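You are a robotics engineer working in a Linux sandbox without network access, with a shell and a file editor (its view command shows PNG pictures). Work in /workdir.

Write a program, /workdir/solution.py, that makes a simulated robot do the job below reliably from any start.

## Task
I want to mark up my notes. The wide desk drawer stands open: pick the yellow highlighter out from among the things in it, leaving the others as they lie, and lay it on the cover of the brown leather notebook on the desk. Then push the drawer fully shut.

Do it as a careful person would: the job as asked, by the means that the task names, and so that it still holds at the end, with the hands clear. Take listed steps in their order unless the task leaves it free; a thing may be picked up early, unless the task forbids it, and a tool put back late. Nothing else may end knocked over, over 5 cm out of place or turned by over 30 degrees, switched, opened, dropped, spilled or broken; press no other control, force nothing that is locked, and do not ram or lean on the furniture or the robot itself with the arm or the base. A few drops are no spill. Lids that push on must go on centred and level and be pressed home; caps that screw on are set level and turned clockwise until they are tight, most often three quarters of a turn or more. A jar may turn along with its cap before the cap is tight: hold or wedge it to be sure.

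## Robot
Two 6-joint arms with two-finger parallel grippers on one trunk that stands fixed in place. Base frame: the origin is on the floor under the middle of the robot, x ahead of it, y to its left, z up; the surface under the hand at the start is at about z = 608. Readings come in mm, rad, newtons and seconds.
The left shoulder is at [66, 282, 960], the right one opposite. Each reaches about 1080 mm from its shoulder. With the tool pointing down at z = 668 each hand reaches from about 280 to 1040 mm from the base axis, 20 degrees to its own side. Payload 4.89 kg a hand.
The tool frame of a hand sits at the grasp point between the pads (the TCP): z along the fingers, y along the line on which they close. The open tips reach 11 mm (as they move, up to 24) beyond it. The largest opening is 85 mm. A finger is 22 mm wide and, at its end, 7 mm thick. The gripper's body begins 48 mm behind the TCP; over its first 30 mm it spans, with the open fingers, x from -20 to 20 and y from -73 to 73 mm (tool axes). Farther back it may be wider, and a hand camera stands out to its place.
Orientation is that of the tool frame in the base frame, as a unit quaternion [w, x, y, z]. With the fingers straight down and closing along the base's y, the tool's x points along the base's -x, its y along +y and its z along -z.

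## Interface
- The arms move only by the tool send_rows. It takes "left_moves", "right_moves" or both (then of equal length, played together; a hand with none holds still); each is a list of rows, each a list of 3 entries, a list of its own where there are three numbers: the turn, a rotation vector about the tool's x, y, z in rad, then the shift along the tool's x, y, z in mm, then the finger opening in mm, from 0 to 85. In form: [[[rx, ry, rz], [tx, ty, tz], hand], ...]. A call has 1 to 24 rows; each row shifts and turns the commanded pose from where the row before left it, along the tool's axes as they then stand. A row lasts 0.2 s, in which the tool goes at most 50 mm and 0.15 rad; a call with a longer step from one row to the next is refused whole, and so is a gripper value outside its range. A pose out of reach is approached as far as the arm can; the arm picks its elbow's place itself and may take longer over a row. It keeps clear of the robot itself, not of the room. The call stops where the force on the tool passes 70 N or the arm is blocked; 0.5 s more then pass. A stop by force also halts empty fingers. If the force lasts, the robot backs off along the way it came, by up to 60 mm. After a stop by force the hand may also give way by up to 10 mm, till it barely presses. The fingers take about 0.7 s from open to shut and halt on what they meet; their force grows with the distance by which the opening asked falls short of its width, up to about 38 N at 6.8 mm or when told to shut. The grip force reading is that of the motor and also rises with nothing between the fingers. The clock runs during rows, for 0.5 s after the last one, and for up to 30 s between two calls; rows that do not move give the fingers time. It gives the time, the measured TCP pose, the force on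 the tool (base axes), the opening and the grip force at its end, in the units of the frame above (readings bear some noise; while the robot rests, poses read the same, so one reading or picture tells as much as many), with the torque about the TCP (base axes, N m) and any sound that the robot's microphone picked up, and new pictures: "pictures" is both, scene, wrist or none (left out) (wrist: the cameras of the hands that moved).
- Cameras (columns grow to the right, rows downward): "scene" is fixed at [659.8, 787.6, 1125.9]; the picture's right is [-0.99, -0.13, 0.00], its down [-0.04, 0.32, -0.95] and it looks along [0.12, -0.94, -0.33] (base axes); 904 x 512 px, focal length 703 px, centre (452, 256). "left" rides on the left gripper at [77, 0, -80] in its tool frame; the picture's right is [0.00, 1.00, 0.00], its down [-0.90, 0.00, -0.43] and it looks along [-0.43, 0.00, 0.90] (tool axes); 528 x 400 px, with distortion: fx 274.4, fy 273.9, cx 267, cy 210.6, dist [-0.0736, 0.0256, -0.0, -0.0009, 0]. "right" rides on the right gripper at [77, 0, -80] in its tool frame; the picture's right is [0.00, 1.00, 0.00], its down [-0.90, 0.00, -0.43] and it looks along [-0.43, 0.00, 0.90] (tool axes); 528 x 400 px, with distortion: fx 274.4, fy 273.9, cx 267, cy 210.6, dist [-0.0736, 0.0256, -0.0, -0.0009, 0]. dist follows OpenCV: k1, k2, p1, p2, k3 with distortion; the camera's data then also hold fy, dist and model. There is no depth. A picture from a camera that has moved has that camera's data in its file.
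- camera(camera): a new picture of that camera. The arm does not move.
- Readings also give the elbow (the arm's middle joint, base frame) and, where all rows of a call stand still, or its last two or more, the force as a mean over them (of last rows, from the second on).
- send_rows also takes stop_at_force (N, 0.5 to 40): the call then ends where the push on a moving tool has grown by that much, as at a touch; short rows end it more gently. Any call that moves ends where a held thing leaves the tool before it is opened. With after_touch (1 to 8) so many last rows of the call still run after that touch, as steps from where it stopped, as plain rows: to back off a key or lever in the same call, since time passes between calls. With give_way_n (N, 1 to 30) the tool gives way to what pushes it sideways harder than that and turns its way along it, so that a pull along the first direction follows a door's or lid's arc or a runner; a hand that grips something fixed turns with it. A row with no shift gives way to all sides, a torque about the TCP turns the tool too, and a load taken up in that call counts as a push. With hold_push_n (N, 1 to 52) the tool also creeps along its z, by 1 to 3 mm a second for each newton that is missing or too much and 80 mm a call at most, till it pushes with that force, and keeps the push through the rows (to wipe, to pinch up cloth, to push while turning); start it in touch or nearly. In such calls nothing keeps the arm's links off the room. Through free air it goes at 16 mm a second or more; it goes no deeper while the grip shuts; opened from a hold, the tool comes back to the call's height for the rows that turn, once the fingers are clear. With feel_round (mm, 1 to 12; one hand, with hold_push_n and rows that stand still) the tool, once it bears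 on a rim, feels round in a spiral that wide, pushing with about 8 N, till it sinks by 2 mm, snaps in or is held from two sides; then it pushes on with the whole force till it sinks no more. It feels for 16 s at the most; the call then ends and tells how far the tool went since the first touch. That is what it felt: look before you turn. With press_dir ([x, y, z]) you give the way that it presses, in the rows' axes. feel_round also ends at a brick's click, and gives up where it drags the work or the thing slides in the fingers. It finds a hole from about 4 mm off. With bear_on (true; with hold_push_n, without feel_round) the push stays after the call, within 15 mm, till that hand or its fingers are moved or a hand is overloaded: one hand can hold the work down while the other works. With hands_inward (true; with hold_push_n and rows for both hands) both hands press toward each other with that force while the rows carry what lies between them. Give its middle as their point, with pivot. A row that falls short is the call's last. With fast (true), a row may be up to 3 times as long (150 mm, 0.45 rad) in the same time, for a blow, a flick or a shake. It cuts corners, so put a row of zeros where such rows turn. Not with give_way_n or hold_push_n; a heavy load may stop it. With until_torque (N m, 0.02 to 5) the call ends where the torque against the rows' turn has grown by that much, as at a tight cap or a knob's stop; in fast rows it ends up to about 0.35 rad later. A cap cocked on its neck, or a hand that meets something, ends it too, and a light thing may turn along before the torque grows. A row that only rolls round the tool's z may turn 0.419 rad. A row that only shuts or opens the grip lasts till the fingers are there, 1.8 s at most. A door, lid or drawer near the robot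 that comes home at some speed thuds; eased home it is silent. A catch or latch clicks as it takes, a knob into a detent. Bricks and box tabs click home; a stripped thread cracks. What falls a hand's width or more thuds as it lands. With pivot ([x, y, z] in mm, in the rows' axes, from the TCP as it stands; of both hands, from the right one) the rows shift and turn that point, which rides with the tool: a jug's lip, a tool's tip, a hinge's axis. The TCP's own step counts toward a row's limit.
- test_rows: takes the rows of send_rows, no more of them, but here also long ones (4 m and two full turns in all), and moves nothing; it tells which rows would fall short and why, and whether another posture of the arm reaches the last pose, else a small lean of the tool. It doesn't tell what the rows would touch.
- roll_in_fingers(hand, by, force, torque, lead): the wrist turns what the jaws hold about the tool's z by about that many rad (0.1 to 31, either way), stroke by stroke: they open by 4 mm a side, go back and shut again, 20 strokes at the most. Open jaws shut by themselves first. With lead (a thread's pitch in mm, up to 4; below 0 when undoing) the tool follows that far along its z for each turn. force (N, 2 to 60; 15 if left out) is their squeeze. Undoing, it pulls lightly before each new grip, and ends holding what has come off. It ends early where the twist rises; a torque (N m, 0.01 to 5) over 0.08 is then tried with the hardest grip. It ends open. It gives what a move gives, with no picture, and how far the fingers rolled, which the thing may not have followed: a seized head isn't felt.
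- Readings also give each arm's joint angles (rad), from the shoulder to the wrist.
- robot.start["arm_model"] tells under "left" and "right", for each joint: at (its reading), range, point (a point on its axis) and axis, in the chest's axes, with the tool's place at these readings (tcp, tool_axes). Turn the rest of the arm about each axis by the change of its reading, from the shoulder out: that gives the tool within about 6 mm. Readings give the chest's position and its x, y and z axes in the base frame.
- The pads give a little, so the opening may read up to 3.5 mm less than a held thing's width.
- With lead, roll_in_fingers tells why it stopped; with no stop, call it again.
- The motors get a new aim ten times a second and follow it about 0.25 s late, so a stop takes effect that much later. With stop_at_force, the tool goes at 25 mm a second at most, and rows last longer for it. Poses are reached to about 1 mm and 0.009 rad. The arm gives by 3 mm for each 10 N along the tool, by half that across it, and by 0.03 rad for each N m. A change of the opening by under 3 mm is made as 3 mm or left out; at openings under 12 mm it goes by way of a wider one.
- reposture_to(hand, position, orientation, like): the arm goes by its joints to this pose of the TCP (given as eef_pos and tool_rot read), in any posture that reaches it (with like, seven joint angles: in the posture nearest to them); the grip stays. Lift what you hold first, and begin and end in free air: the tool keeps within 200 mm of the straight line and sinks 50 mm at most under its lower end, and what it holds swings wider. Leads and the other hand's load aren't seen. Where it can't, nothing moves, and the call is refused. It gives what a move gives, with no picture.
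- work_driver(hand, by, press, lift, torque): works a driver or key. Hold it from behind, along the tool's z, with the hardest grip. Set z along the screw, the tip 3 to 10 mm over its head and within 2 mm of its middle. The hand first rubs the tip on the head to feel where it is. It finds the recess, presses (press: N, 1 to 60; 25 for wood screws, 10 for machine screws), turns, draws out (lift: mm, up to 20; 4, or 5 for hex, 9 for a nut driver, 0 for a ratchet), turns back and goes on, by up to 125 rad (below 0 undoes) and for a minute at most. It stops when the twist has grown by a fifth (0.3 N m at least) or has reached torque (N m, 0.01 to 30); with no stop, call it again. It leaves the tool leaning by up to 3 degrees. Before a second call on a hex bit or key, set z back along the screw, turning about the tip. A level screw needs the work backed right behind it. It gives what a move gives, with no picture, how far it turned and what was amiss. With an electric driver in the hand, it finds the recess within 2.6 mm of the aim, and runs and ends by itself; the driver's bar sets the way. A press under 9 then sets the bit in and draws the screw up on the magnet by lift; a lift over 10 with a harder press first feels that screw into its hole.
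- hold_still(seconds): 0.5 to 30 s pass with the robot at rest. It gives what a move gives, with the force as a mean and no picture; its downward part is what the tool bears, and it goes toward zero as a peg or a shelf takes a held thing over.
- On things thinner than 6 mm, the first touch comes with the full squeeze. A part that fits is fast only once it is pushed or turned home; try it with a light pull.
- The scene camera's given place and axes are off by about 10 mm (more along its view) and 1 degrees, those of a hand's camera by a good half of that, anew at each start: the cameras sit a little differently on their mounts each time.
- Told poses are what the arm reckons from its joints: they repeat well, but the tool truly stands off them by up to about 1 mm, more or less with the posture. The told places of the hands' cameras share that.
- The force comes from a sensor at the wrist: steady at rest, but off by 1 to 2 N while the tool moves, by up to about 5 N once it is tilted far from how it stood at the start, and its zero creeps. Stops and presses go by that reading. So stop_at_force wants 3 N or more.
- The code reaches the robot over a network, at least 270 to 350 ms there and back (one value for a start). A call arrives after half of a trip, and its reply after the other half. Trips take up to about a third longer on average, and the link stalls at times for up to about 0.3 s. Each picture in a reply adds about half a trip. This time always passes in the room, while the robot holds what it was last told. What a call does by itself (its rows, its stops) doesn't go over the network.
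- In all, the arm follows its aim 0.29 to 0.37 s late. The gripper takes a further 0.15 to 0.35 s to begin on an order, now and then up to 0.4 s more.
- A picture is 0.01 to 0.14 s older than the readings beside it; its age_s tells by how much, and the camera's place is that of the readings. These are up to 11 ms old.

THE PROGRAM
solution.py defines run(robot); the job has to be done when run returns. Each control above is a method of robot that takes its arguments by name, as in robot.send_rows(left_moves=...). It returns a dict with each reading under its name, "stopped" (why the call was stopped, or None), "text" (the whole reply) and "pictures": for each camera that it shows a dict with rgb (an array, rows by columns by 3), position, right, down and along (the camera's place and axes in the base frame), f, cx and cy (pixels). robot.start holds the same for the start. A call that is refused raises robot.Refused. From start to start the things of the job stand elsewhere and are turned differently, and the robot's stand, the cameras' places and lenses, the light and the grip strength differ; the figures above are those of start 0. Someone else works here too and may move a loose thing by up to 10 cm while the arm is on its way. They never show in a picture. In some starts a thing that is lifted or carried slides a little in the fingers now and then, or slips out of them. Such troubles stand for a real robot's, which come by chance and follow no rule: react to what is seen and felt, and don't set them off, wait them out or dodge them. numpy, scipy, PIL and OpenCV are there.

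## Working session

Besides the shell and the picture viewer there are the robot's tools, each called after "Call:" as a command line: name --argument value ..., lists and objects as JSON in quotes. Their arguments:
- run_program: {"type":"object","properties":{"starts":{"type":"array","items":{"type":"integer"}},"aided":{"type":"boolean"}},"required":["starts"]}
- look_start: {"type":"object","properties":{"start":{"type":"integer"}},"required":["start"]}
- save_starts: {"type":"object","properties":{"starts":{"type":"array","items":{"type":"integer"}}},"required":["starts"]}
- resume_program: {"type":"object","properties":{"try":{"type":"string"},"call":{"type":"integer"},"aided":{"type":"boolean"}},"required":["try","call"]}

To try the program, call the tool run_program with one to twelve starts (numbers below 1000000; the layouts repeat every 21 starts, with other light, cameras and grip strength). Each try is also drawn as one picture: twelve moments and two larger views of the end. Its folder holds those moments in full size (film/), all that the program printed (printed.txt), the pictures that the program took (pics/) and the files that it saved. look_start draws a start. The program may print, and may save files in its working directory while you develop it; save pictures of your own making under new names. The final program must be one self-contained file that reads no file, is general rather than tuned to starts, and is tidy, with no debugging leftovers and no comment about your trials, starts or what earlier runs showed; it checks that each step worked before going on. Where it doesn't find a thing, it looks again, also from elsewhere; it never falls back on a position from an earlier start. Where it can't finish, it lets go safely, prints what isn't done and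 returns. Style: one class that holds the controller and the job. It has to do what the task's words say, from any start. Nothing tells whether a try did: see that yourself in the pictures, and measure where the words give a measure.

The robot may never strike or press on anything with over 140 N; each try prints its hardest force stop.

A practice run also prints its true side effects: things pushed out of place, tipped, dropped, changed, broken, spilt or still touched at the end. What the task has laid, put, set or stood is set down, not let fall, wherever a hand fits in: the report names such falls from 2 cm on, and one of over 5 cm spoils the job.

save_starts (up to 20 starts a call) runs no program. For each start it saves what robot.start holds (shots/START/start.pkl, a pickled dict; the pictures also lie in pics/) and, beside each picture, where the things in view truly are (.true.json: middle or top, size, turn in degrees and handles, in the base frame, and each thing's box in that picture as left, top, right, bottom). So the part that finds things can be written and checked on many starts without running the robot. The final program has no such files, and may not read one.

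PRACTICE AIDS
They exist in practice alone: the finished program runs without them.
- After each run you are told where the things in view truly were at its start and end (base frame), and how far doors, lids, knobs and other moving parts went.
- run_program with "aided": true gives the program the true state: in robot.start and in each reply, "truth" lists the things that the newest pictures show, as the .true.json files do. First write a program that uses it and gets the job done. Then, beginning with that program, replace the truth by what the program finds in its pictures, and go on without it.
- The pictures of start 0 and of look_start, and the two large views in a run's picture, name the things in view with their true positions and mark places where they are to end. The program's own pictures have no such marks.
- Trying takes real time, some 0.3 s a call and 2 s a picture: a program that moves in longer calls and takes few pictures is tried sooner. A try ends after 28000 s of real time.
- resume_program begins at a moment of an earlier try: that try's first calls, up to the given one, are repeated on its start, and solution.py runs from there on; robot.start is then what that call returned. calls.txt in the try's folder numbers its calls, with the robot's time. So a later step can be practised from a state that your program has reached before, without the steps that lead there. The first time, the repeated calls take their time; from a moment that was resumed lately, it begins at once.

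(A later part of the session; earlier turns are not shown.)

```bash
            def moved(x):
                return SimpleNamespace(centre=start.centre + x[0] * side + x[2] * UP,
                                       axis=unit(start.axis + x[1] * side + x[3] * UP))

            def misses(x):
                return np.concatenate([self.beside(view, middle, moved(x))[1] for view, middle, _ in traces])

            best = least_squares(lambda x: np.r_[2 * misses(x), x / spread], np.zeros(4),
                                 loss="soft_l1", x_scale=spread).x
            pen = moved(best)
        if np.percentile(abs(misses(best)), 85) > 2:
            return None
        ends = np.array([np.percentile(self.beside(view, rays, pen)[0], [0.5, 99.5]) for view, _, rays in traces])
        low, high = np.percentile(ends[:, 0], 35), np.percentile(ends[:, 1], 65)
        pen.length, pen.seen = high - low, (low, high)
        if pen.length > YELLOW_LENGTH - 14:
            pen.centre = pen.centre + (low + high) / 2 * pen.axis
        return pen if pen.length < YELLOW_LENGTH + 22 else None

    def still_there(self, pen):
        """The highlighter as the hand's camera sees it now, if it has kept its place."""
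        seen = self.fit_pen([self.picture()], pen)
        if seen is None or max(-seen.seen[0], seen.seen[1]) > YELLOW_LENGTH / 2 + 14 or seen.length < 55:
            return None
        seen.centre = seen.centre + ((pen.centre - seen.centre) @ seen.axis) * seen.axis
        return seen if np.linalg.norm(seen.centre - pen.centre) < 5 and seen.axis @ pen.axis > 0.995 else None

    def search(self, finder, last, what):
        """Look for a thing: where it last was, then through the fixed camera, then from many places."""
        def views():
            if last is not None:
                yield self.look_at(last.centre)
            yield self.picture("scene")
            for (u, z, tilt), v in itertools.product(((0, 1050, 0.0), (220, 1100, 0.0), (-90, 900, 0.45)),
                                                     (0, 220, -220)):
                yield self.look(self.at(self.front + u, self.middle + v, z), tilt=tilt)

        found = next(filter(None, map(finder, views())), None)
        need(found, f"the {what} is not to be seen")
        return found

    def look_at(self, place):
        u, v, z = self.in_desk(place)
        return self.look(self.at(max(u - 110, self.front - 20), v, z + 310))

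    # ---------------------------------------------------------------- what stands round it

    def outlines(self, views, centre):
        """Points on the edges of the things round a place, by sweeping a level through the views."""
        heights = centre[2] + np.arange(-30, 96, 2.0)
        size, plain = views[0].rgb.shape[1::-1], []
        for view in views:
            image = cv2.undistort(view.rgb, view.matrix, view.dist).astype(np.float32)
            image = cv2.GaussianBlur(np.sqrt(image / image.mean()), (0, 0), 0.8)
            free = cv2.undistort(view.free, view.matrix, view.dist)
            plain.append((view, image, (image - cv2.GaussianBlur(image, (0, 0), 2.5)) * free[..., None], free))

        def level(view, height):
            return view.matrix @ view.axes.T @ np.c_[[1, 0, 0], [0, 1, 0], height * UP - view.position]

        clouds = []
        for view, image, detail, free in plain[-5:]:
            slopes = [(400 * cv2.Sobel(image, cv2.CV_32F, *order)).astype(np.int16) for order in ((1, 0), (0, 1))]
            rows, columns = np.nonzero(cv2.Canny(*slopes, 30, 60, L2gradient=True) * free)
            rays = np.c_[columns, rows, np.ones(len(rows))] @ np.linalg.inv(view.matrix).T @ view.axes.T
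            near = np.linalg.norm((self.on_level(view, rays, centre[2] + 35) - centre)[:, :2], axis=1) < 190
            rows, columns, rays = rows[near], columns[near], rays[near]

            def window(product):
                return cv2.blur(product, (5, 5))[rows, columns].sum(1)

            own, likeness = window(detail * detail) + 1e-4, []
            for height in heights:
                warps = (cv2.warpPerspective(other_detail, level(view, height) @ np.linalg.inv(level(other, height)),
                                             size) for other, _, other_detail, _ in plain if other is not view)
                each = [2 * window(warp * detail) / (own + window(warp * warp)) for warp in warps]
                likeness.append(np.sort(each, 0)[-4:].mean(0))
            likeness = np.array(likeness)
            height, best = heights[likeness.argmax(0)], likeness.max(0)
            rival = np.where(abs(heights[:, None] - height) > 12, likeness, -1).max(0)
            sure = (best > 0.7) & (best - rival > 0.12) & (height > heights[0]) & (height < heights[-1])
            clouds.append(self.on_level(view, rays[sure], height[sure]))
        confirmed = [cloud[cKDTree(np.vstack(clouds[:i] + clouds[i + 1:])).query(cloud, k=4)[0][:, -1] < 3]
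                     for i, cloud in enumerate(clouds)]
        return np.vstack(confirmed)

    def free_space(self, points, pen):
        """A function that gives the distance from places to the furniture and to the other things."""
        cell, half = 2.0, 100
        corner = self.in_desk(pen.centre) - [half * cell, half * cell, 12]
        us, vs = (corner[i] + cell * np.arange(2 * half) for i in (0, 1))
        tops = np.full((2 * half, 2 * half), -np.inf)
        along = (points - pen.centre) @ pen.axis
        aside = np.linalg.norm(np.cross(points - pen.centre, pen.axis), axis=1)
        above = points[:, 2] - pen.centre[2] - along.clip(-PEN_HALF, PEN_HALF) * pen.axis[2]
        own = (abs(along) < PEN_HALF + 5) & (aside < np.where(above < 0, 16, 13))
        things = self.in_desk(points[~own & (above > -3)])
        index = np.round((things - corner)[:, :2] / cell).astype(int)
        inside = ((index >= 0) & (index < 2 * half)).all(1)
        np.maximum.at(tops, tuple(index[inside].T), things[inside, 2])
        tops[(us > self.front - FRONT_THICKNESS - 1) & (us < self.front + 1)] = FRONT_TOP
        tops[(us > self.front) & (us < self.front + 12)] = FRONT_TOP - 25
        if pen.centre[2] < DESK_UNDERSIDE:
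            tops[us > self.edge - 1] = DESK_TOP
        cover = self.off_cover(self.at(us[:, None], vs, 0))
        if pen.centre[2] < COVER_TOP:
            tops[cover < 2] = COVER_TOP
        solid = corner[2] + cell * np.arange(100) <= tops[..., None] + cell / 2
        solid[0, 0, 0] = True
        distance = ndimage.distance_transform_edt(~solid, sampling=cell) - cell / 2

        def room(places):
            index = np.moveaxis((self.in_desk(places) - corner) / cell, -1, 0)
            return ndimage.map_coordinates(distance, index, order=1, cval=50.0)

        return room

    def survey(self):
        """Look closely at the notebook and all round the highlighter; give the free space there."""
        book_view = self.look_at(self.book.centre)
        u, v, z = self.in_desk(self.pen.centre)
        u = max(self.front, u - 150)
        views = [self.look(self.at(u + du, v + dv, z + dz), yaw, tilt) for du, dv, dz, yaw, tilt in SURVEY]
        if self.hand not in self.mount:
            self.calibrate([book_view] + views)
            self.heading = self.find_heading([book_view] + views) if self.edge is None else self.heading
        if z < DESK_UNDERSIDE:
            self.front = self.find_front(views, self.front - 35, self.front + 35)
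        if self.edge is None:
            self.edge = self.find_edge([book_view] + views, self.front + 100, self.front + 330)
        self.book = self.find_book(book_view) or self.search(self.find_book, None, "notebook")
        guess = next(filter(None, map(self.find_pen, views[::-1])), self.pen)
        pen = self.fit_pen(views, guess)
        need(pen and pen.length > 70, "the highlighter is not where it was")
        self.pen = pen
        return self.free_space(self.outlines(views, pen.centre), pen)

    # ---------------------------------------------------------------- planning

    def plan_lay(self, held, pitches):
        """The best pose that lays a highlighter, whose middle is at `held` in the tool, on the cover."""
        yaws = np.radians(np.arange(0, 360, 10))
        spots = np.array(list(itertools.product(range(-72, 73, 8), range(-48, 49, 8), [PEN_RADIUS])))
        centres = (self.book.centre + spots @ self.book.axes.T)[:, None]
        level = turn(yaws[:, None] * UP) @ TOOL_DOWN
        overhang = np.maximum(*(self.off_cover(centres + end * level[..., 0]) for end in (-PEN_HALF, PEN_HALF)))
        off_centre = np.linalg.norm(spots[:, :2], axis=1)[:, None] + 2 * (overhang + 4).clip(0)
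        best = None
        for pitch, extra in pitches:
            axes = level @ turn([0, pitch, 0])
            position = centres - axes @ held
            span, _, twist = self.posture(position + 35 * UP, axes)
            cost = off_centre + 0.3 * (span - 765).clip(0) + extra + 2 * abs(twist - self.twist_now())
            cost[~self.reaches(position + 35 * UP, axes) | (overhang > 15)] = np.inf
            i, j = np.unravel_index(cost.argmin(), cost.shape)
            if cost[i, j] < (best.cost if best else np.inf):
                best = SimpleNamespace(position=position[i, j], axes=axes[j], cost=cost[i, j],
                                       centre=centres[i, 0], axis=level[j, :, 0])
        return best

    def twist_now(self):
        return self.posture(*self.pose())[2]

    def way_out(self, pen):
        """The shift that brings the highlighter from under the desk's edge before it is lifted past it."""
        line = pen.centre + np.linspace(-PEN_HALF, PEN_HALF, 14)[:, None] * pen.axis
        for back in range(0, 200, 4):
            points = line - self.at(back, 0, 0)
            if pen.centre[2] > DESK_UNDERSIDE or (self.in_desk(points)[:, 0].max() < self.edge - PEN_RADIUS - 4
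                                                  and self.off_cover(points).min() > PEN_RADIUS + 4):
                break
        return -self.at(back, 0, 0)

    @staticmethod
    def grasp_pose(pen, grasp):
        x = grasp.way * pen.axis
        y = unit(np.cross(x, UP))
        axes = np.c_[x, y, np.cross(x, y)] @ grasp.lean
        return pen.centre - axes @ grasp.held, axes

    def plan_grasp(self, room):
        """The grasp with the best room round the hand from which the notebook can be reached too."""
        pen, best = self.pen, None
        shape, wanted = self.hand_shape(NARROW)
        out = self.way_out(pen)
        path = np.array([0 * UP, 20 * UP + out / 3, 45 * UP + out * 2 / 3, 70 * UP + out])
        for degrees, offset in itertools.product(range(-35, 36, 5), range(-36, 37, 6)):
            pitch, lay = np.radians(degrees), None
            for way, roll in itertools.product((1, -1), (0.0, -0.12, 0.12)):
                lean = turn([roll, 0, 0]) @ turn([0, pitch, 0])
                lowest = max(lean[2] @ [x, y, FINGER_TIP] for x in (-10, 10) for y in (-20, 20))
                depth = (lowest - (PEN_RADIUS - 1.5)) / lean[2, 2]
                grasp = SimpleNamespace(way=way, lean=lean, pitch=pitch, path=path,
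                                        held=depth * UP + offset * lean[0])
                position, axes = self.grasp_pose(pen, grasp)
                if not self.reaches(position + np.array([0 * UP, 190 * UP]), axes).all():
                    continue
                grasp.room = (room(position + path[:, None] + shape @ axes.T) - wanted).min()
                grasp.cost = (6 * (6 - min(grasp.room, 6)) + 30 * max(-grasp.room, 0) + 0.3 * abs(degrees)
                              + 0.2 * abs(offset) + 70 * abs(roll) + 2 * abs(self.posture(position, axes)[2]))
                if best is None or grasp.cost < best.cost:
                    lay = lay or self.plan_lay(grasp.held, [(pitch, 0)]) or SimpleNamespace(cost=150)
                    grasp.cost += lay.cost
                    best = grasp if best is None or grasp.cost < best.cost else best
        return best

    # ---------------------------------------------------------------- the steps of the job

    def take_stock(self):
        """Find the drawer, the notebook and the highlighter roughly."""
        views = [self.make_view(camera, self.robot.start["pictures"][camera]) for camera in (*HANDS, "scene")]
        between = np.mean([self.state[hand + "_eef_pos"] for hand in HANDS], 0)
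        self.heading = self.find_heading(views[:2])
        u, self.middle, _ = self.in_desk(between)
        self.front = self.find_front(views[:2], u - 300, u + 350)
        self.middle = next(filter(None, map(self.find_handle, views[:2])), (None, self.middle))[1]
        self.book = max(filter(None, map(self.find_book, views)), key=lambda book: book.score, default=None)
        self.pen = next(filter(None, map(self.find_pen, views)), None)
        self.choose_hand()
        self.book = self.book or self.search(self.find_book, None, "notebook")

    def choose_hand(self):
        places = [self.pen.centre if self.pen else self.at(self.front + 110, self.middle, 0)]
        places += [self.book.centre] if self.book else []
        self.use(min(HANDS, key=lambda hand: max(np.linalg.norm((p - self.shoulder[hand])[:2]) for p in places)))

    def pick(self):
        """Take the highlighter and lift it over the desk's level."""
        self.choose_hand()
        grasp = self.plan_grasp(self.survey())
        if (grasp is None or grasp.room < 0) and not self.pulled and self.pen.centre[2] < DESK_UNDERSIDE:
            self.pull_drawer()
            grasp = self.plan_grasp(self.survey())
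        need(grasp and grasp.room > -6, "there is no room to take the highlighter")
        position, axes = self.grasp_pose(self.pen, grasp)
        out = grasp.path[-1] * [1, 1, 0]
        self.go(np.r_[(position + out)[:2], max(TRAVEL_HEIGHT, position[2] + 70)], axes, opening=NARROW)
        for step, speed in ((grasp.path[-1], 25), (grasp.path[1] + 15 * UP, 20), (6 * UP, 12)):
            pen = self.still_there(self.pen)
            need(pen, "the highlighter has moved")
            position, axes = self.grasp_pose(pen, grasp)
            need(self.move(position + step, axes, speed=speed, guard=5), "the hand met something on its way down")
        resting = min(abs(pen.centre[2] - PEN_RADIUS - level) for level in (DRAWER_FLOOR, DESK_TOP, COVER_TOP)) < 4
        if not self.move(position - (6 if resting else 0) * UP, axes, speed=5, guard=4):
            self.shift(1.5 * UP)
        need(self.pose()[0][2] < position[2] + 5, "the fingers stand on something beside the highlighter")
        need(self.still_there(pen), "the highlighter has moved")
        grasp.position, grasp.axes = self.pose()
        self.grasp = grasp
        self.grip(0)
        need(self.holding(), "the fingers did not close on the highlighter")
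        top = out + (max(TRAVEL_HEIGHT + 10, position[2] + 40) - position[2]) * UP
        for step in (grasp.path[1], grasp.path[-1], top) if out.any() else (25 * UP, top):
            self.move(grasp.position + step, grasp.axes, speed=70)
            need(self.holding() and not self.state["stopped"], "the highlighter slipped out on the way up")

    def check_hold(self):
        """Make sure that the highlighter is in the fingers, and note how it has slid in them."""
        position, axes = self.pose()
        view = self.picture()
        along = axes @ turn([0, self.grasp.pitch, 0])[0]
        pen = SimpleNamespace(centre=position + axes @ self.grasp.held, axis=along)
        need(self.holding() and self.yellow_patches(view), "the highlighter is no longer in the fingers")
        seen = self.fit_pen([view], pen)
        if seen:
            self.grasp.held = self.grasp.held + ((seen.centre - pen.centre) @ along) * (along @ axes)
        return view

    def lay(self):
        """Carry the highlighter over the notebook, lower it till it lies there and let go."""
        self.check_hold()
        for _ in range(5):
            pitches = [(self.grasp.pitch + more, 150 * abs(more)) for more in np.arange(-4, 5) * 0.1]
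            lay = self.plan_lay(self.grasp.held, [p for p in pitches if abs(p[0]) < 0.85])
            need(lay, "the notebook is out of this hand's reach")
            self.go(lay.position + 38 * UP, lay.axes, speed=100)
            planned, view = self.book, self.check_hold()
            self.book = self.find_book(view) or self.search(self.find_book, None, "notebook")
            steady = np.linalg.norm(self.book.centre - planned.centre) < 14
            if steady and np.linalg.norm(self.pose()[0] - lay.position) < 50:
                break
        else:
            need(False, "the notebook does not keep its place")
        self.move(lay.position + 6 * UP, lay.axes, speed=25, guard=12)
        need(self.holding(), "the highlighter slipped out over the notebook")
        for guard in (5, 15):
            need(not self.move(lay.position - 8 * UP, lay.axes, speed=6, guard=guard), "the cover was not felt")
            need(self.holding(), "the highlighter slipped out over the notebook")
            if self.pose()[0][2] < lay.position[2] + 4:
                break
        need(self.pose()[0][2] < lay.position[2] + 15, "something is in the way on the notebook")
        self.grip(NARROW + 6)
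        self.shift(35 * UP, speed=40)
        self.pen = SimpleNamespace(centre=lay.centre, axis=lay.axis)

    def lies_on_cover(self):
        view = self.look_at(self.book.centre)
        self.book = self.find_book(view) or self.search(self.find_book, None, "notebook")
        self.pen = self.find_pen(view) or self.search(self.find_pen, self.pen, "highlighter")
        ends = self.pen.centre + np.array([[-1], [1]]) * YELLOW_LENGTH / 2 * self.pen.axis
        return (self.pen.centre[2] > DESK_TOP and self.off_cover(self.pen.centre) < -20
                and self.off_cover(ends).max() < 20)

    def pull_drawer(self):
        """Hook the fingers behind the drawer's front and draw it out further, for more room."""
        self.pulled = True
        inward = self.at(1, 0, 0)
        axes = turn(self.heading * UP) @ TOOL_DOWN
        hook = self.at(self.front + 24, self.middle, FRONT_TOP + FINGER_TIP - 16)
        self.go(np.r_[hook[:2], TRAVEL_HEIGHT], axes, opening=0)
        need(self.move(hook, axes, speed=25, guard=5), "the hand met something behind the drawer's front")
        if self.move(hook - 26 * inward, axes, speed=12):
            self.move(hook - 85 * inward, axes, speed=20, guard=15)
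        drawn = max((hook - self.pose()[0]) @ inward - 13, 0)
        self.shift(18 * inward, speed=40)
        self.rise()
        self.front -= drawn
        self.pen.centre = self.pen.centre - drawn * inward

    def plan_push(self):
        """A hand, and its pose with the closed fingertips on the front above the handle."""
        stroke = self.at(self.edge + DESK_OVERHANG + FRONT_THICKNESS - self.front, 0, 0)
        first = self.hand
        for aside, self.hand, tilt in itertools.product((0, 100, -100, 200, -200),
                                                        sorted(HANDS, key=lambda h: h != first), (0.96, 1.13)):
            axes = turn(-tilt * self.at(0, 1, 0)) @ turn(self.heading * UP) @ TOOL_DOWN
            touch = self.at(self.front - FRONT_THICKNESS, self.middle + aside, PUSH_HEIGHT) - axes @ [-10, 0, 24]
            back = self.at(-30, 0, 0)
            if self.reaches(touch + np.array([back, back + 140 * UP, stroke, stroke + 2 * back + 140 * UP]), axes).all():
                hand, self.hand = self.hand, first
                return hand, touch, axes
        self.hand = first
        need(False, "the drawer's front is out of reach")

    def shut_drawer(self):
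        """Push the drawer home, slowly, till it stands firm where the desk's edge says it should."""
        inward = self.at(1, 0, 0)
        view = self.look(self.at(self.front - 60, self.middle, 1000))
        self.front, self.middle = self.find_handle(view) or (self.front, self.middle)
        hand, touch, axes = self.plan_push()
        self.use(hand)
        stroke = self.edge + DESK_OVERHANG + FRONT_THICKNESS - self.front
        self.go(touch - 30 * inward + 140 * UP, axes, opening=0)
        need(self.move(touch - 30 * inward, axes, speed=25, guard=8), "the hand met something before the drawer")

        def pushed():
            return (self.pose()[0] - touch) @ inward

        def force():
            return -inward @ self.state[self.hand + "_contact_force"]

        if stroke > 40 and self.move(touch + 15 * inward, axes, speed=15):
            sliding = force()
            self.move(touch + (stroke - 8) * inward, axes, speed=25, guard=18)
        else:
            sliding = 0
            self.move(touch + (stroke - 8) * inward, axes, speed=10, guard=18)
        firm = min(max(44, sliding + 10), 55)
        for _ in range(40):
            if force() > firm or pushed() > stroke + 15 or not self.shift(1.5 * inward):
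                break
        depth, pressed = pushed(), force() > firm or self.state["stopped"]
        self.front += max(depth, 0)
        self.shift(-20 * inward, speed=30)
        self.go(touch + (depth - 60) * inward, axes, speed=60)
        self.shift(140 * UP, speed=100)
        need(pressed and abs(depth - stroke) < 10, "the drawer did not come home")
        seen = self.find_handle(self.look(self.at(self.edge - 110, self.middle, 980)))
        self.front = seen[0] if seen else self.front
        need(self.front > self.edge + DESK_OVERHANG + FRONT_THICKNESS - 10, "the drawer stands open again")

    def let_go(self):
        """Set a held highlighter back where it was taken, and bring the hand into free air."""
        if self.holding() and self.grasp:
            self.rise()
            above = self.grasp.position + self.grasp.path[-1]
            self.move(np.r_[above[:2], max(above[2], TRAVEL_HEIGHT + 10)], self.grasp.axes, speed=100)
            if self.move(above, speed=25, guard=8):
                self.move(self.grasp.position, speed=12, guard=6)
        if self.opening[self.hand] == 0 and self.state[self.hand + "_opening"] > 3:
            self.grip(max(NARROW, self.state[self.hand + "_opening"] + 8))
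        self.grasp = None
        self.rise()

    def attempt(self, step):
        """Do a step, and begin it anew after a setback. True once it has worked."""
        for number in range(TRIES):
            try:
                step(number > 0)
                return True
            except (RuntimeError, self.robot.Refused) as setback:
                print(f"Setback: {setback}.")
            try:
                self.let_go()
            except (RuntimeError, self.robot.Refused) as setback:
                print(f"Setback while letting go: {setback}.")
                return False
        return False

    def fetch(self, again):
        if self.book is None:
            self.take_stock()
        if again or self.pen is None:
            self.pen = self.search(self.find_pen, self.pen, "highlighter")
        self.pick()
        self.lay()
        need(self.lies_on_cover(), "the highlighter did not stay on the cover")

    def finish(self, _):
        self.shut_drawer()

    def run(self):
        if not self.attempt(self.fetch):
            print("Not done: the highlighter is not on the notebook, and the drawer is still open.")
        elif not self.attempt(self.finish):
            print("Not done: the highlighter is on the notebook, but the drawer is not shut.")
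        else:
            print("Done: the highlighter lies on the notebook and the drawer is shut.")


def run(robot):
    HighlighterJob(robot).run()
E
cat > off.py <<'E'
import main,pickle,glob,time,sys,numpy as np,cv2
from types import SimpleNamespace as NS
from mont import load,truth
np.set_printoptions(precision=1,suppress=True,linewidth=200)
def yawerr(a,deg): return (np.degrees(np.arctan2(a[1],a[0]))-deg+90)%180-90
for s in range(12):
    d=load(s);T=truth(s); j=main.HighlighterJob(NS(start=d)); j.choose_hand=lambda:None; j.search=lambda *a:None
    t=time.time(); j.take_stock()
    h=j.in_desk(np.array(T['wide desk drawer']['handles'][0]))
    V=[j.make_view(c,d['pictures'][c]) for c in('left','right','scene')]
    f=lambda x,n:None if x is None else (x.centre-T[n]['centre']).round()
    print(s,'front %.0f mid %.0f'%(j.front-h[0]-50,j.middle-h[1]),'book',[f(j.find_book(v),'leather notebook') for v in V],'pen',[f(j.find_pen(v),'highlighter') for v in V],'%.1f'%(time.time()-t))
    if s==3: cv2.imwrite('m0.png',np.hstack([v.rgb//(2-v.free[...,None]) for v in V[:2]])[...,::-1])
E
python3 off.py | sed 's/array//g'
```

```text
0 front -3 mid 2 book [([ 9.,  4., 10.]), None, ([ 1., 20., 10.])] pen [([-1., -3., -0.]), ([ 0., 12., -0.]), None] 3.7
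1 front 5 mid -6 book [None, ([ 2.,  2., 10.]), ([-32., -43.,  10.])] pen [([ -3., -13.,  -0.]), ([ 7., -6., -0.]), ([  108., -1019.,   160.])] 3.6
2 front 1 mid 1 book [None, ([-32.,  18.,  10.]), None] pen [([ 5., -2., -0.]), None, None] 3.6
3 front 2 mid 8 book [([-17.,   0.,  10.]), None, ([-49.,  71.,  10.])] pen [([-3., -2.,  0.]), None, ([-19.,  42.,   0.])] 3.6
4 front 0 mid 1 book [None, None, ([-17., -62.,  10.])] pen [([ 2., -3., -0.]), ([ 5.,  5., -0.]), ([  7., -28.,  -0.])] 3.6
5 front -1 mid 1 book [None, None, ([27., 13., 10.])] pen [([-3., -3.,  0.]), ([ 3., -2.,  0.]), ([31.,  8.,  0.])] 3.6
6 front -1 mid 4 book [([152., 291.,  10.]), None, ([ 8., -9., 10.])] pen [([-8.,  3., -0.]), ([ 4.,  2., -0.]), ([42., -3., -0.])] 3.7
7 front -4 mid 5 book [([-9.,  4., 10.]), None, ([-185., -748.,   10.])] pen [None, ([ 1.,  3., -0.]), ([ 745., -609.,  160.])] 3.7
8 front 8 mid -4 book [None, None, ([ -1., -18.,  10.])] pen [([19., -6.,  0.]), ([12.,  3.,  0.]), ([10., -4.,  0.])] 3.6
9 front -2 mid 18 book [None, None, ([27., 18., 10.])] pen [([ 9., -8.,  0.]), None, ([17., 14.,  0.])] 3.6
10 front -1 mid 38 book [([-130.,  417.,   10.]), ([-4., -3., 10.]), None] pen [([-2.,  1., -0.]), ([ 3., -2., -0.]), ([-6., -9., -0.])] 3.6
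11 front -2 mid -1 book [([-9.,  1., 10.]), None, ([ -0., -25.,  10.])] pen [([ 2.,  1., -0.]), None, ([  9., -11.,  -0.])] 3.6
```

```bash
cd /workdir && ls && wc -l main.py && cat main.py | sed -n 1,420p
```

```text
aided.py
base.py
cal.py
col.py
desk.py
grid.py
m0.png
m1.png
m2.png
main.py
mont.py
off.py
pics
runs
sheet.py
shots
solution.py
start0
survey.py
vis.py
885 main.py
"""Take the yellow highlighter from the open drawer, lay it on the notebook, shut the drawer.

Lengths are in mm, angles in rad, forces in N. Desk coordinates are u (into the desk, along the
drawer's runners), v (along the drawer's front, to the left) and z (up).
"""
import itertools
from types import SimpleNamespace

import cv2
import numpy as np
from scipy import ndimage
from scipy.optimize import least_squares
from scipy.spatial import cKDTree
from scipy.spatial.transform import Rotation

UP = np.array([0.0, 0.0, 1.0])
TOOL_DOWN = np.diag([-1.0, 1.0, -1.0])
HANDS = ("left", "right")

# The furniture and the things of the job.
DRAWER_FLOOR, FRONT_TOP, FRONT_THICKNESS = 608.0, 722.0, 18.0
HANDLE_HEIGHT, HANDLE_STANDOFF = 652.0, 32.0
DESK_UNDERSIDE, DESK_TOP, DESK_OVERHANG = 725.0, 750.0, 20.0
COVER_TOP, COVER_HALF = 768.0, np.array([106.0, 75.0])
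PEN_RADIUS, PEN_HALF, YELLOW_LENGTH = 8.5, 65.0, 114.0

# The arm and the gripper.
WRIST_TO_TCP, WRIST_LINK, WRIST_OFFSET = 242.0, 100.0, 134.0
SPAN_MIN, SPAN_MAX, TWIST_MAX = 220.0, 798.0, 2.75
CAMERA_IN_TOOL = np.array([77.0, 0.0, -80.0])
FINGER_TIP, WIDE, NARROW = 23.3, 85.0, 26.0
TRAVEL_HEIGHT, PUSH_HEIGHT = 820.0, 688.0

# Camera places round the highlighter: u, v, height over it, yaw and tilt of the tool.
SURVEY = ((-70, 0, 305, 0.0, 0.35), (-20, 0, 345, 0.0, 0.0), (10, 80, 290, -0.6, 0.0),
          (90, 45, 290, 0.0, 0.0), (90, -45, 290, 0.0, 0.0), (10, -80, 290, 0.6, 0.0),
          (45, 0, 285, 0.0, 0.0))
TRIES = 8


def unit(vectors):
    return vectors / np.linalg.norm(vectors, axis=-1, keepdims=True)


def turn(vector):
    return Rotation.from_rotvec(vector).as_matrix()


def wrap(angle):
    return (angle + np.pi) % (2 * np.pi) - np.pi


def need(condition, problem):
    if not condition:
        raise RuntimeError(problem)


class HighlighterJob:
    """The arms' controller, the cameras' reading and the steps of the job."""

    def __init__(self, robot):
        self.robot = robot
        self.state = robot.start
        chest = np.array(robot.start["chest position"])
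        self.shoulder = {h: chest + robot.start["arm_model"][h]["point"][0] for h in HANDS}
        self.opening = {h: WIDE for h in HANDS}
        self.mount = {}
        self.hand = HANDS[0]
        self.heading = self.front = self.edge = self.middle = None
        self.pen = self.book = self.grasp = None
        self.pulled = False

    # ---------------------------------------------------------------- arm

    def pose(self):
        w, x, y, z = self.state[self.hand + "_tool_rot"]
        position = np.array(self.state[self.hand + "_eef_pos"], float)
        return position, Rotation.from_quat([x, y, z, w]).as_matrix()

    def posture(self, position, axes):
        """Shoulder-to-wrist span, the arm's azimuth and the hand's twist from it, for many poses."""
        shoulder = self.shoulder[self.hand]
        along = axes[..., 2]
        wrist = position - WRIST_TO_TCP * along - shoulder
        radius = np.maximum(np.hypot(wrist[..., 0], wrist[..., 1]), WRIST_OFFSET)
        azimuth = np.arctan2(wrist[..., 1], wrist[..., 0])
        azimuth = azimuth + np.sign(shoulder[1]) * np.arcsin(WRIST_OFFSET / radius)
        side = np.stack([-np.sin(azimuth), np.cos(azimuth), 0 * azimuth], -1)
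        link = unit(np.cross(along, side))
        span = np.linalg.norm(np.cross(wrist - WRIST_LINK * link, side), axis=-1)
        twist = np.arctan2(-(axes[..., 1] * link).sum(-1), -(axes[..., 0] * link).sum(-1))
        return span, azimuth, twist

    def reaches(self, position, axes):
        span, _, twist = self.posture(position, axes)
        return (span > SPAN_MIN) & (span < SPAN_MAX) & (abs(twist) < TWIST_MAX)

    def angles(self, position, axes):
        """The tool's tilt and yaw; the yaw is counted so that the wrist never passes its stop."""
        normal = np.cross(-UP, axes[:, 2])
        sine = max(np.linalg.norm(normal), 1e-9)
        tilt = normal / sine * np.arctan2(sine, -axes[2, 2])
        closing = (turn(-tilt) @ axes)[:, 1]
        _, azimuth, twist = self.posture(position, axes)
        around = azimuth + twist
        return np.array([*tilt[:2], around + wrap(np.arctan2(-closing[0], closing[1]) - around)])

    def move(self, position, axes=None, opening=None, speed=150.0, guard=None):
        """Go in a straight line; with a guard (N), stop at a touch. True if nothing stopped it."""
        start, start_axes = self.pose()
        axes = start_axes if axes is None else axes
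        if opening is not None:
            self.opening[self.hand] = opening
        first = self.angles(start, start_axes)
        change = self.angles(position, axes) - first
        count = int(np.ceil(max(np.linalg.norm(position - start) / (0.2 * speed),
                                np.linalg.norm(change) / 0.12, 1)))
        path = [turn([a[0], a[1], 0]) @ turn(a[2] * UP) @ TOOL_DOWN
                for a in np.linspace(first, first + change, count + 1)]
        rows = [[Rotation.from_matrix(a.T @ b).as_rotvec().tolist(),
                 (a.T @ (position - start) / count).tolist(), self.opening[self.hand]]
                for a, b in zip(path, path[1:])]
        options = {"stop_at_force": guard} if guard else {}
        for i in range(0, count, 24):
            self.state = self.robot.send_rows(**{self.hand + "_moves": rows[i:i + 24]}, **options)
            if self.state["stopped"]:
                return False
        return True

    def shift(self, step, **options):
        return self.move(self.pose()[0] + step, **options)

    def go(self, position, axes=None, **options):
        """Move through free air and make sure of having arrived."""
        for _ in range(2):
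            need(self.move(position, axes, **options), f"a move ended early: {self.state['stopped']}")
            if np.linalg.norm(self.pose()[0] - position) < 3:
                return
        need(np.linalg.norm(self.pose()[0] - position) < 12, "the hand fell short of its aim")

    def rise(self):
        height = self.pose()[0][2]
        if height < TRAVEL_HEIGHT - 8:
            need(self.shift((TRAVEL_HEIGHT - height) * UP, speed=80), "the hand could not rise")

    def grip(self, opening):
        self.shift(0 * UP, opening=opening)

    def holding(self):
        return self.opening[self.hand] == 0 and 11 < self.state[self.hand + "_opening"] < 21

    def park(self):
        self.rise()
        side = np.sign(self.shoulder[self.hand][1])
        aside = np.array([430.0, 560.0 * side, 1100.0])
        if np.linalg.norm(self.pose()[0] - aside) > 20:
            self.shift(max(0.0, 950 - self.pose()[0][2]) * UP)
            self.go(aside, TOOL_DOWN, opening=WIDE, speed=200)

    def use(self, hand):
        """Work with this hand, with the other one out of the way."""
        self.hand = HANDS[1 - HANDS.index(hand)]
        self.park()
        self.hand = hand

    @staticmethod
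    def hand_shape(opening):
        """Points on the gripper and its camera in tool axes, and the room that each one wants."""
        def box(x, y, z, step):
            grids = [np.linspace(a, b, int(abs(b - a) / step) + 2) for a, b in (x, y, z)]
            return np.array(list(itertools.product(*grids)))

        half = opening / 2
        tip = np.interp(opening, [0, 30, 60, WIDE], [24, 23, 18.5, 11])
        fingers = np.vstack([box((-11, 11), (half, half + 7), (tip - 38, tip), 8),
                             box((-7.5, 7.5), (half + 7, half + 13.5), (tip - 38, tip - 6), 8)])
        knuckle = np.array([0, half + 32, tip - 49])
        elbow = np.array([0, np.interp(opening, [0, 30, WIDE], [62, 67, 74]), tip - 95])
        links = np.vstack([box((-19, 19), (half, half + 14), (-75, tip - 38), 12),
                           *(np.linspace([0, half + 14, tip - 39], knuckle, 4) + [x, 0, 0]
                             for x in (-14, 0, 14)),
                           *(np.linspace(knuckle, elbow, 8) + [x, 0, 0] for x in (-14, 0, 14))])
        rim = [(38 * np.cos(a), 38 * np.sin(a), z)
               for a in np.linspace(0, 2 * np.pi, 16, endpoint=False) for z in (-103, -130, -160, -190)]
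        body = np.vstack([box((-18, 18), (-42, 42), (-103, -70), 20), rim,
                          box((-54, -30), (-15, 15), (-121, -84), 15),
                          box((60, 99), (-22, 22), (-118, -84), 15)])
        mirror = [1, -1, 1]
        parts = (np.vstack([fingers, fingers * mirror]), np.vstack([links, links * mirror]), body)
        return np.vstack(parts), np.repeat([1.0, 4.0, 5.0], [len(part) for part in parts])

    # ---------------------------------------------------------------- cameras

    def make_view(self, camera, picture):
        told = Rotation.from_matrix(np.array([picture[k] for k in ("right", "down", "along")]).T)
        rgb = picture["rgb"]
        view = SimpleNamespace(
            rgb=rgb, told=(np.array(picture["position"], float), told.as_matrix()),
            matrix=np.array([[picture["f"], 0, picture["cx"]],
                             [0, picture.get("fy", picture["f"]), picture["cy"]], [0, 0, 1.0]]),
            dist=np.array(picture.get("dist", np.zeros(5)), float),
            tones=np.log(cv2.GaussianBlur(rgb.astype(np.float32), (0, 0), 0.8) + 4),
            free=np.ones(rgb.shape[:2], np.uint8))
        self.seat(view, self.mount.get(camera, np.zeros(6)))
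        if camera in HANDS:
            w, x, y, z = self.state[camera + "_tool_rot"]
            points = self.hand_shape(self.state[camera + "_opening"])[0]
            points = Rotation.from_quat([x, y, z, w]).apply(points[points[:, 2] > -78])
            for column, row in self.project(view, points + self.state[camera + "_eef_pos"]):
                radius = np.interp(row, [270, 400], [22, 40])
                cv2.circle(view.free, (int(column), int(row)), int(radius), 0, -1)
        return view

    @staticmethod
    def seat(view, mount):
        """Correct a view's told pose by the shift and turn of the camera on its mount."""
        position, axes = view.told
        view.position, view.axes = position + axes @ mount[:3], axes @ turn(mount[3:])

    def picture(self, camera=None):
        camera = camera or self.hand
        return self.make_view(camera, self.robot.camera(camera=camera)["pictures"][camera])

    def look(self, eye, yaw=0.0, tilt=0.0):
        """Take a picture from this place, leaning the tool as far as the arm's reach demands."""
        upright = turn(-tilt * self.at(0, 1, 0)) @ turn((self.heading + yaw) * UP) @ TOOL_DOWN
        outward = unit((eye - self.shoulder[self.hand]) * [1, 1, 0])
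        for back, lean in itertools.product(range(0, 500, 40), sorted(np.arange(-8, 13) * 0.05, key=abs)):
            axes = turn(lean * np.cross(outward, UP)) @ upright
            position = eye - back * outward - axes @ CAMERA_IN_TOOL
            position[2] = max(position[2], TRAVEL_HEIGHT)
            if self.reaches(position, axes):
                self.rise()
                self.go(position, axes, opening=None if self.holding() else WIDE)
                break
        return self.picture()

    @staticmethod
    def project(view, points):
        local = (points - view.position) @ view.axes
        x, y = np.moveaxis(local[..., :2] / np.maximum(local[..., 2:], 1.0), -1, 0)
        k1, k2, p1, p2, k3 = view.dist
        r2 = np.minimum(x * x + y * y, 4.0)
        gain = 1 + r2 * (k1 + r2 * (k2 + r2 * k3))
        bent = np.stack([x * gain + 2 * p1 * x * y + p2 * (r2 + 2 * x * x),
                         y * gain + 2 * p2 * x * y + p1 * (r2 + 2 * y * y)], -1)
        return np.clip(bent * np.diag(view.matrix)[:2] + view.matrix[:2, 2], -9999, 9999)

    @staticmethod
    def local_rays(view, pixels):
        flat = cv2.undistortPoints(np.reshape(pixels, (-1, 1, 2)).astype(float), view.matrix, view.dist)
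        return np.c_[flat.reshape(-1, 2), np.ones(len(flat))]

    def rays(self, view, pixels):
        return unit(self.local_rays(view, pixels) @ view.axes.T)

    @staticmethod
    def on_level(view, rays, height):
        return view.position + rays * ((height - view.position[2]) / np.minimum(rays[:, 2], -1e-3))[:, None]

    def sample(self, view, grid):
        """Log colours at a grid of points, masked where the picture does not show them."""
        pixels = self.project(view, grid).astype(np.float32)
        seen = cv2.remap(view.free, pixels, None, cv2.INTER_NEAREST)
        tones = cv2.remap(view.tones, pixels, None, cv2.INTER_LINEAR, borderMode=cv2.BORDER_REPLICATE)
        return np.ma.array(tones, mask=np.repeat(seen[..., None] == 0, 3, -1))

    def calibrate(self, views):
        """Find how the hand's camera sits on its mount from features matched between views."""
        sift, features = cv2.SIFT_create(contrastThreshold=0.01), []
        for view in views:
            grey = cv2.normalize(cv2.cvtColor(view.rgb, cv2.COLOR_RGB2GRAY), None, 0, 255, cv2.NORM_MINMAX)
            spots, codes = sift.compute(grey, [s for s in sift.detect(grey, view.free) if s.size < 12])
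            if len(spots) > 10:
                features.append((view, self.local_rays(view, [s.pt for s in spots]), codes))
        pairs = []
        for (one, rays, codes), (other, other_rays, other_codes) in itertools.combinations(features, 2):
            good = [best for best, rival in cv2.BFMatcher().knnMatch(codes, other_codes, k=2)
                    if best.distance < 0.75 * rival.distance]
            pairs.append((one, other, rays[[m.queryIdx for m in good]], other_rays[[m.trainIdx for m in good]]))
        need(pairs, "the pictures show too little to adjust the camera")

        def misses(mount):
            for view in views:
                self.seat(view, mount)
            pixels = []
            for one, other, rays, other_rays in pairs:
                base = one.position - other.position
                line = np.cross(base, other_rays @ other.axes.T) @ one.axes
                other_line = np.cross(base, rays @ one.axes.T) @ other.axes
                slope = np.linalg.norm(np.c_[line[:, :2], other_line[:, :2]], axis=1) + 1e-9
                pixels.append(one.matrix[0, 0] * (rays * line).sum(1) / slope)
            return np.concatenate(pixels)

        mount, spread = np.zeros(6), np.array([5, 5, 8, 0.01, 0.01, 0.01])
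        for gate in (10, 4, 2, 1.5):
            kept = abs(misses(mount)) < gate
            mount = least_squares(lambda m: np.r_[2 * misses(m)[kept], m / spread], mount,
                                  loss="soft_l1", x_scale=spread).x
        need((abs(misses(mount)) < 1).sum() > 80, "the camera could not be adjusted")
        self.mount[self.hand] = mount

    # ---------------------------------------------------------------- the desk and the notebook

    def at(self, u, v, z):
        """Base coordinates of points given in desk coordinates."""
        return np.stack(np.broadcast_arrays(u, v, z), -1) @ turn(self.heading * UP).T

    def in_desk(self, points):
        return points @ turn(self.heading * UP)

    def find_heading(self, views):
        """The direction of the runners, square to the longest level edges in sight."""
        angles, weights = [], []
        for view in views:
            grey = np.sqrt(cv2.cvtColor(view.rgb, cv2.COLOR_RGB2GRAY).astype(np.float32))
            grey = cv2.normalize(grey, None, 0, 255, cv2.NORM_MINMAX).astype(np.uint8)
            lines = cv2.createLineSegmentDetector().detect(grey)[0]
            need(lines is not None, "no edges are in sight")
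            lines = lines.reshape(-1, 2, 2)
            columns, rows = lines.mean(1).astype(int).T
            lines = lines[view.free[rows, columns] > 0]
            ends = [self.on_level(view, self.rays(view, lines[:, i]), FRONT_TOP) for i in (0, 1)]
            run = ends[0] - ends[1]
            angles.append(np.arctan2(run[:, 0], -run[:, 1]))
            weights.append(((lines[:, 0] - lines[:, 1]) ** 2).sum(1))
        choices = np.radians(np.arange(-75, 75, 0.2))
        off = wrap(2 * (np.concatenate(angles) - choices[:, None])) / 2
        return choices[(np.exp(-(off / 0.025) ** 2) @ np.concatenate(weights)).argmax()]

    def steps(self, view, us, height):
        """The change of log colour across level lines that run along the desk, for each u."""
        vs = self.in_desk(view.position)[1] + np.arange(-300, 300, 6.0)
        before, behind = (self.sample(view, self.at(us[:, None] + d, vs, height)) for d in (-3, 3))
        change = behind - before
        share = np.minimum(change[..., 0].count(1) / 40, 1)
        return np.ma.median(change, 1).filled(0) * share[:, None]

    def find_front(self, views, low, high):
        """The u of the drawer front's inner face, by the bright band of its top."""
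        us = np.arange(low, high)
        inner = sum(-self.steps(view, us, FRONT_TOP).mean(1) for view in views)
        outer = sum(self.steps(view, us - FRONT_THICKNESS, FRONT_TOP)[:, 2] for view in views)
        score = np.sqrt(inner.clip(0) * outer.clip(0))
        need(score.max() > 0.08, "the drawer's front is not in sight")
        return us[score.argmax()]

    def find_edge(self, views, low, high):
        """The u of the desk top's edge, by its lower and its upper border."""
        us = np.arange(low, high)
        lower = sum(np.linalg.norm(self.steps(view, us, DESK_UNDERSIDE), axis=1) for view in views)
        upper = sum(self.steps(view, us, DESK_TOP).mean(1) for view in views)
        score = np.sqrt(lower * upper.clip(0))
        need(score.max() > 0.08, "the desk's edge is not in sight")
        return us[score.argmax()]

    def find_handle(self, view):
        """The drawer's front (u) and middle (v), by the dark bar of its handle."""
        back = HANDLE_STANDOFF + FRONT_THICKNESS
        us = self.front - back + np.arange(-30.0, 30)
        vs = self.middle + np.arange(-350, 350, 4.0)
        before, bar, behind = (self.sample(view, self.at(us[:, None] + d, vs, HANDLE_HEIGHT))[..., 0]
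                               for d in (-10, 0, 10))
        ridge = (np.ma.minimum(before, behind) - bar).filled(0).clip(0, 1)
        score = 2 * cv2.blur(ridge, (27, 3)) - 2 * cv2.blur(ridge, (75, 3))
        i, j = np.unravel_index(score.argmax(), score.shape)
        return (us[i] + back, vs[j]) if score[i, j] > 0.3 else None

    def find_book(self, view):
        """The notebook's cover: a brown rectangle of its size with bare desk round it."""
        cell = 4.0
        us = (self.edge or self.front + 150) + np.arange(-120, 500, cell)
        vs = self.middle + np.arange(-650, 650, cell)
        tones = self.sample(view, self.at(us[:, None], vs, COVER_TOP))
        red, yellow = (tones.data[..., i] - tones.data[..., i + 1] for i in (0, 1))
        known = ~tones.mask[..., 0] & (us[:, None] > us[0] + 120)
        known &= ~ndimage.binary_dilation(self.is_yellow(tones.data))
        brown = (known & (red > 0.14) & (red < 0.75) & (yellow > 0.03)).astype(np.float32)
        bare = known - brown
        grid = np.stack(np.meshgrid(*[np.arange(-40, 41) * cell] * 2, indexing="ij"), -1)
        best = None
        for yaw in np.radians(np.arange(0, 180, 3)):
            outside = (abs(grid @ turn(yaw * UP)[:2, :2]) - COVER_HALF).max(-1)
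            cover, ring = (k.astype(np.float32) / k.sum() for k in (outside < 0, (outside > 6) & (outside < 24)))
            brown_in, bare_in, brown_out, bare_out = (
                cv2.filter2D(image, -1, kernel, borderType=cv2.BORDER_CONSTANT)
                for kernel in (cover, ring) for image in (brown, bare))
            fits = (brown_in > 0.25) & (bare_in < 0.25 * brown_in) & (bare_out > 0.12) & (brown_out < 0.3 * bare_out)
            score = np.where(fits, brown_in - bare_in - brown_out, 0)
            i, j = np.unravel_index(score.argmax(), score.shape)
            if score[i, j] > (best.score if best else 0):
                best = SimpleNamespace(centre=self.at(us[i], vs[j], COVER_TOP), score=score[i, j],
                                       axes=turn((self.heading + yaw) * UP))
        return best

    def off_cover(self, points):
        """How far points lie outside the notebook's cover; negative inside it."""
        return (abs((points - self.book.centre) @ self.book.axes)[..., :2] - COVER_HALF).max(-1)

    # ---------------------------------------------------------------- the highlighter

    @staticmethod
    def is_yellow(tones):
        red, yellow = tones[..., 0] - tones[..., 1], tones[..., 1] - tones[..., 2]
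        return (yellow > 0.42 + 0.4 * red.clip(0)) & (red > -0.2) & (red < 0.36)

    def yellow_patches(self, view):
        """The rays through each yellow patch of a picture."""
        mask = cv2.morphologyEx(self.is_yellow(view.tones).astype(np.uint8), cv2.MORPH_OPEN, np.ones((3, 3)))
        count, labels, stats, _ = cv2.connectedComponentsWithStats(
            cv2.morphologyEx(mask, cv2.MORPH_CLOSE, np.ones((7, 7))))
        return [self.rays(view, np.argwhere(labels == i)[:, ::-1])
                for i in range(1, count) if 60 < stats[i, cv2.CC_STAT_AREA] < 30000]

    @staticmethod
    def beside(view, rays, pen):
        """Where rays pass the highlighter's axis: how far along it and how far to its side."""
        normal = unit(np.cross(rays, pen.axis))
        towards = np.cross(rays, normal)
        offset = view.position - pen.centre
```

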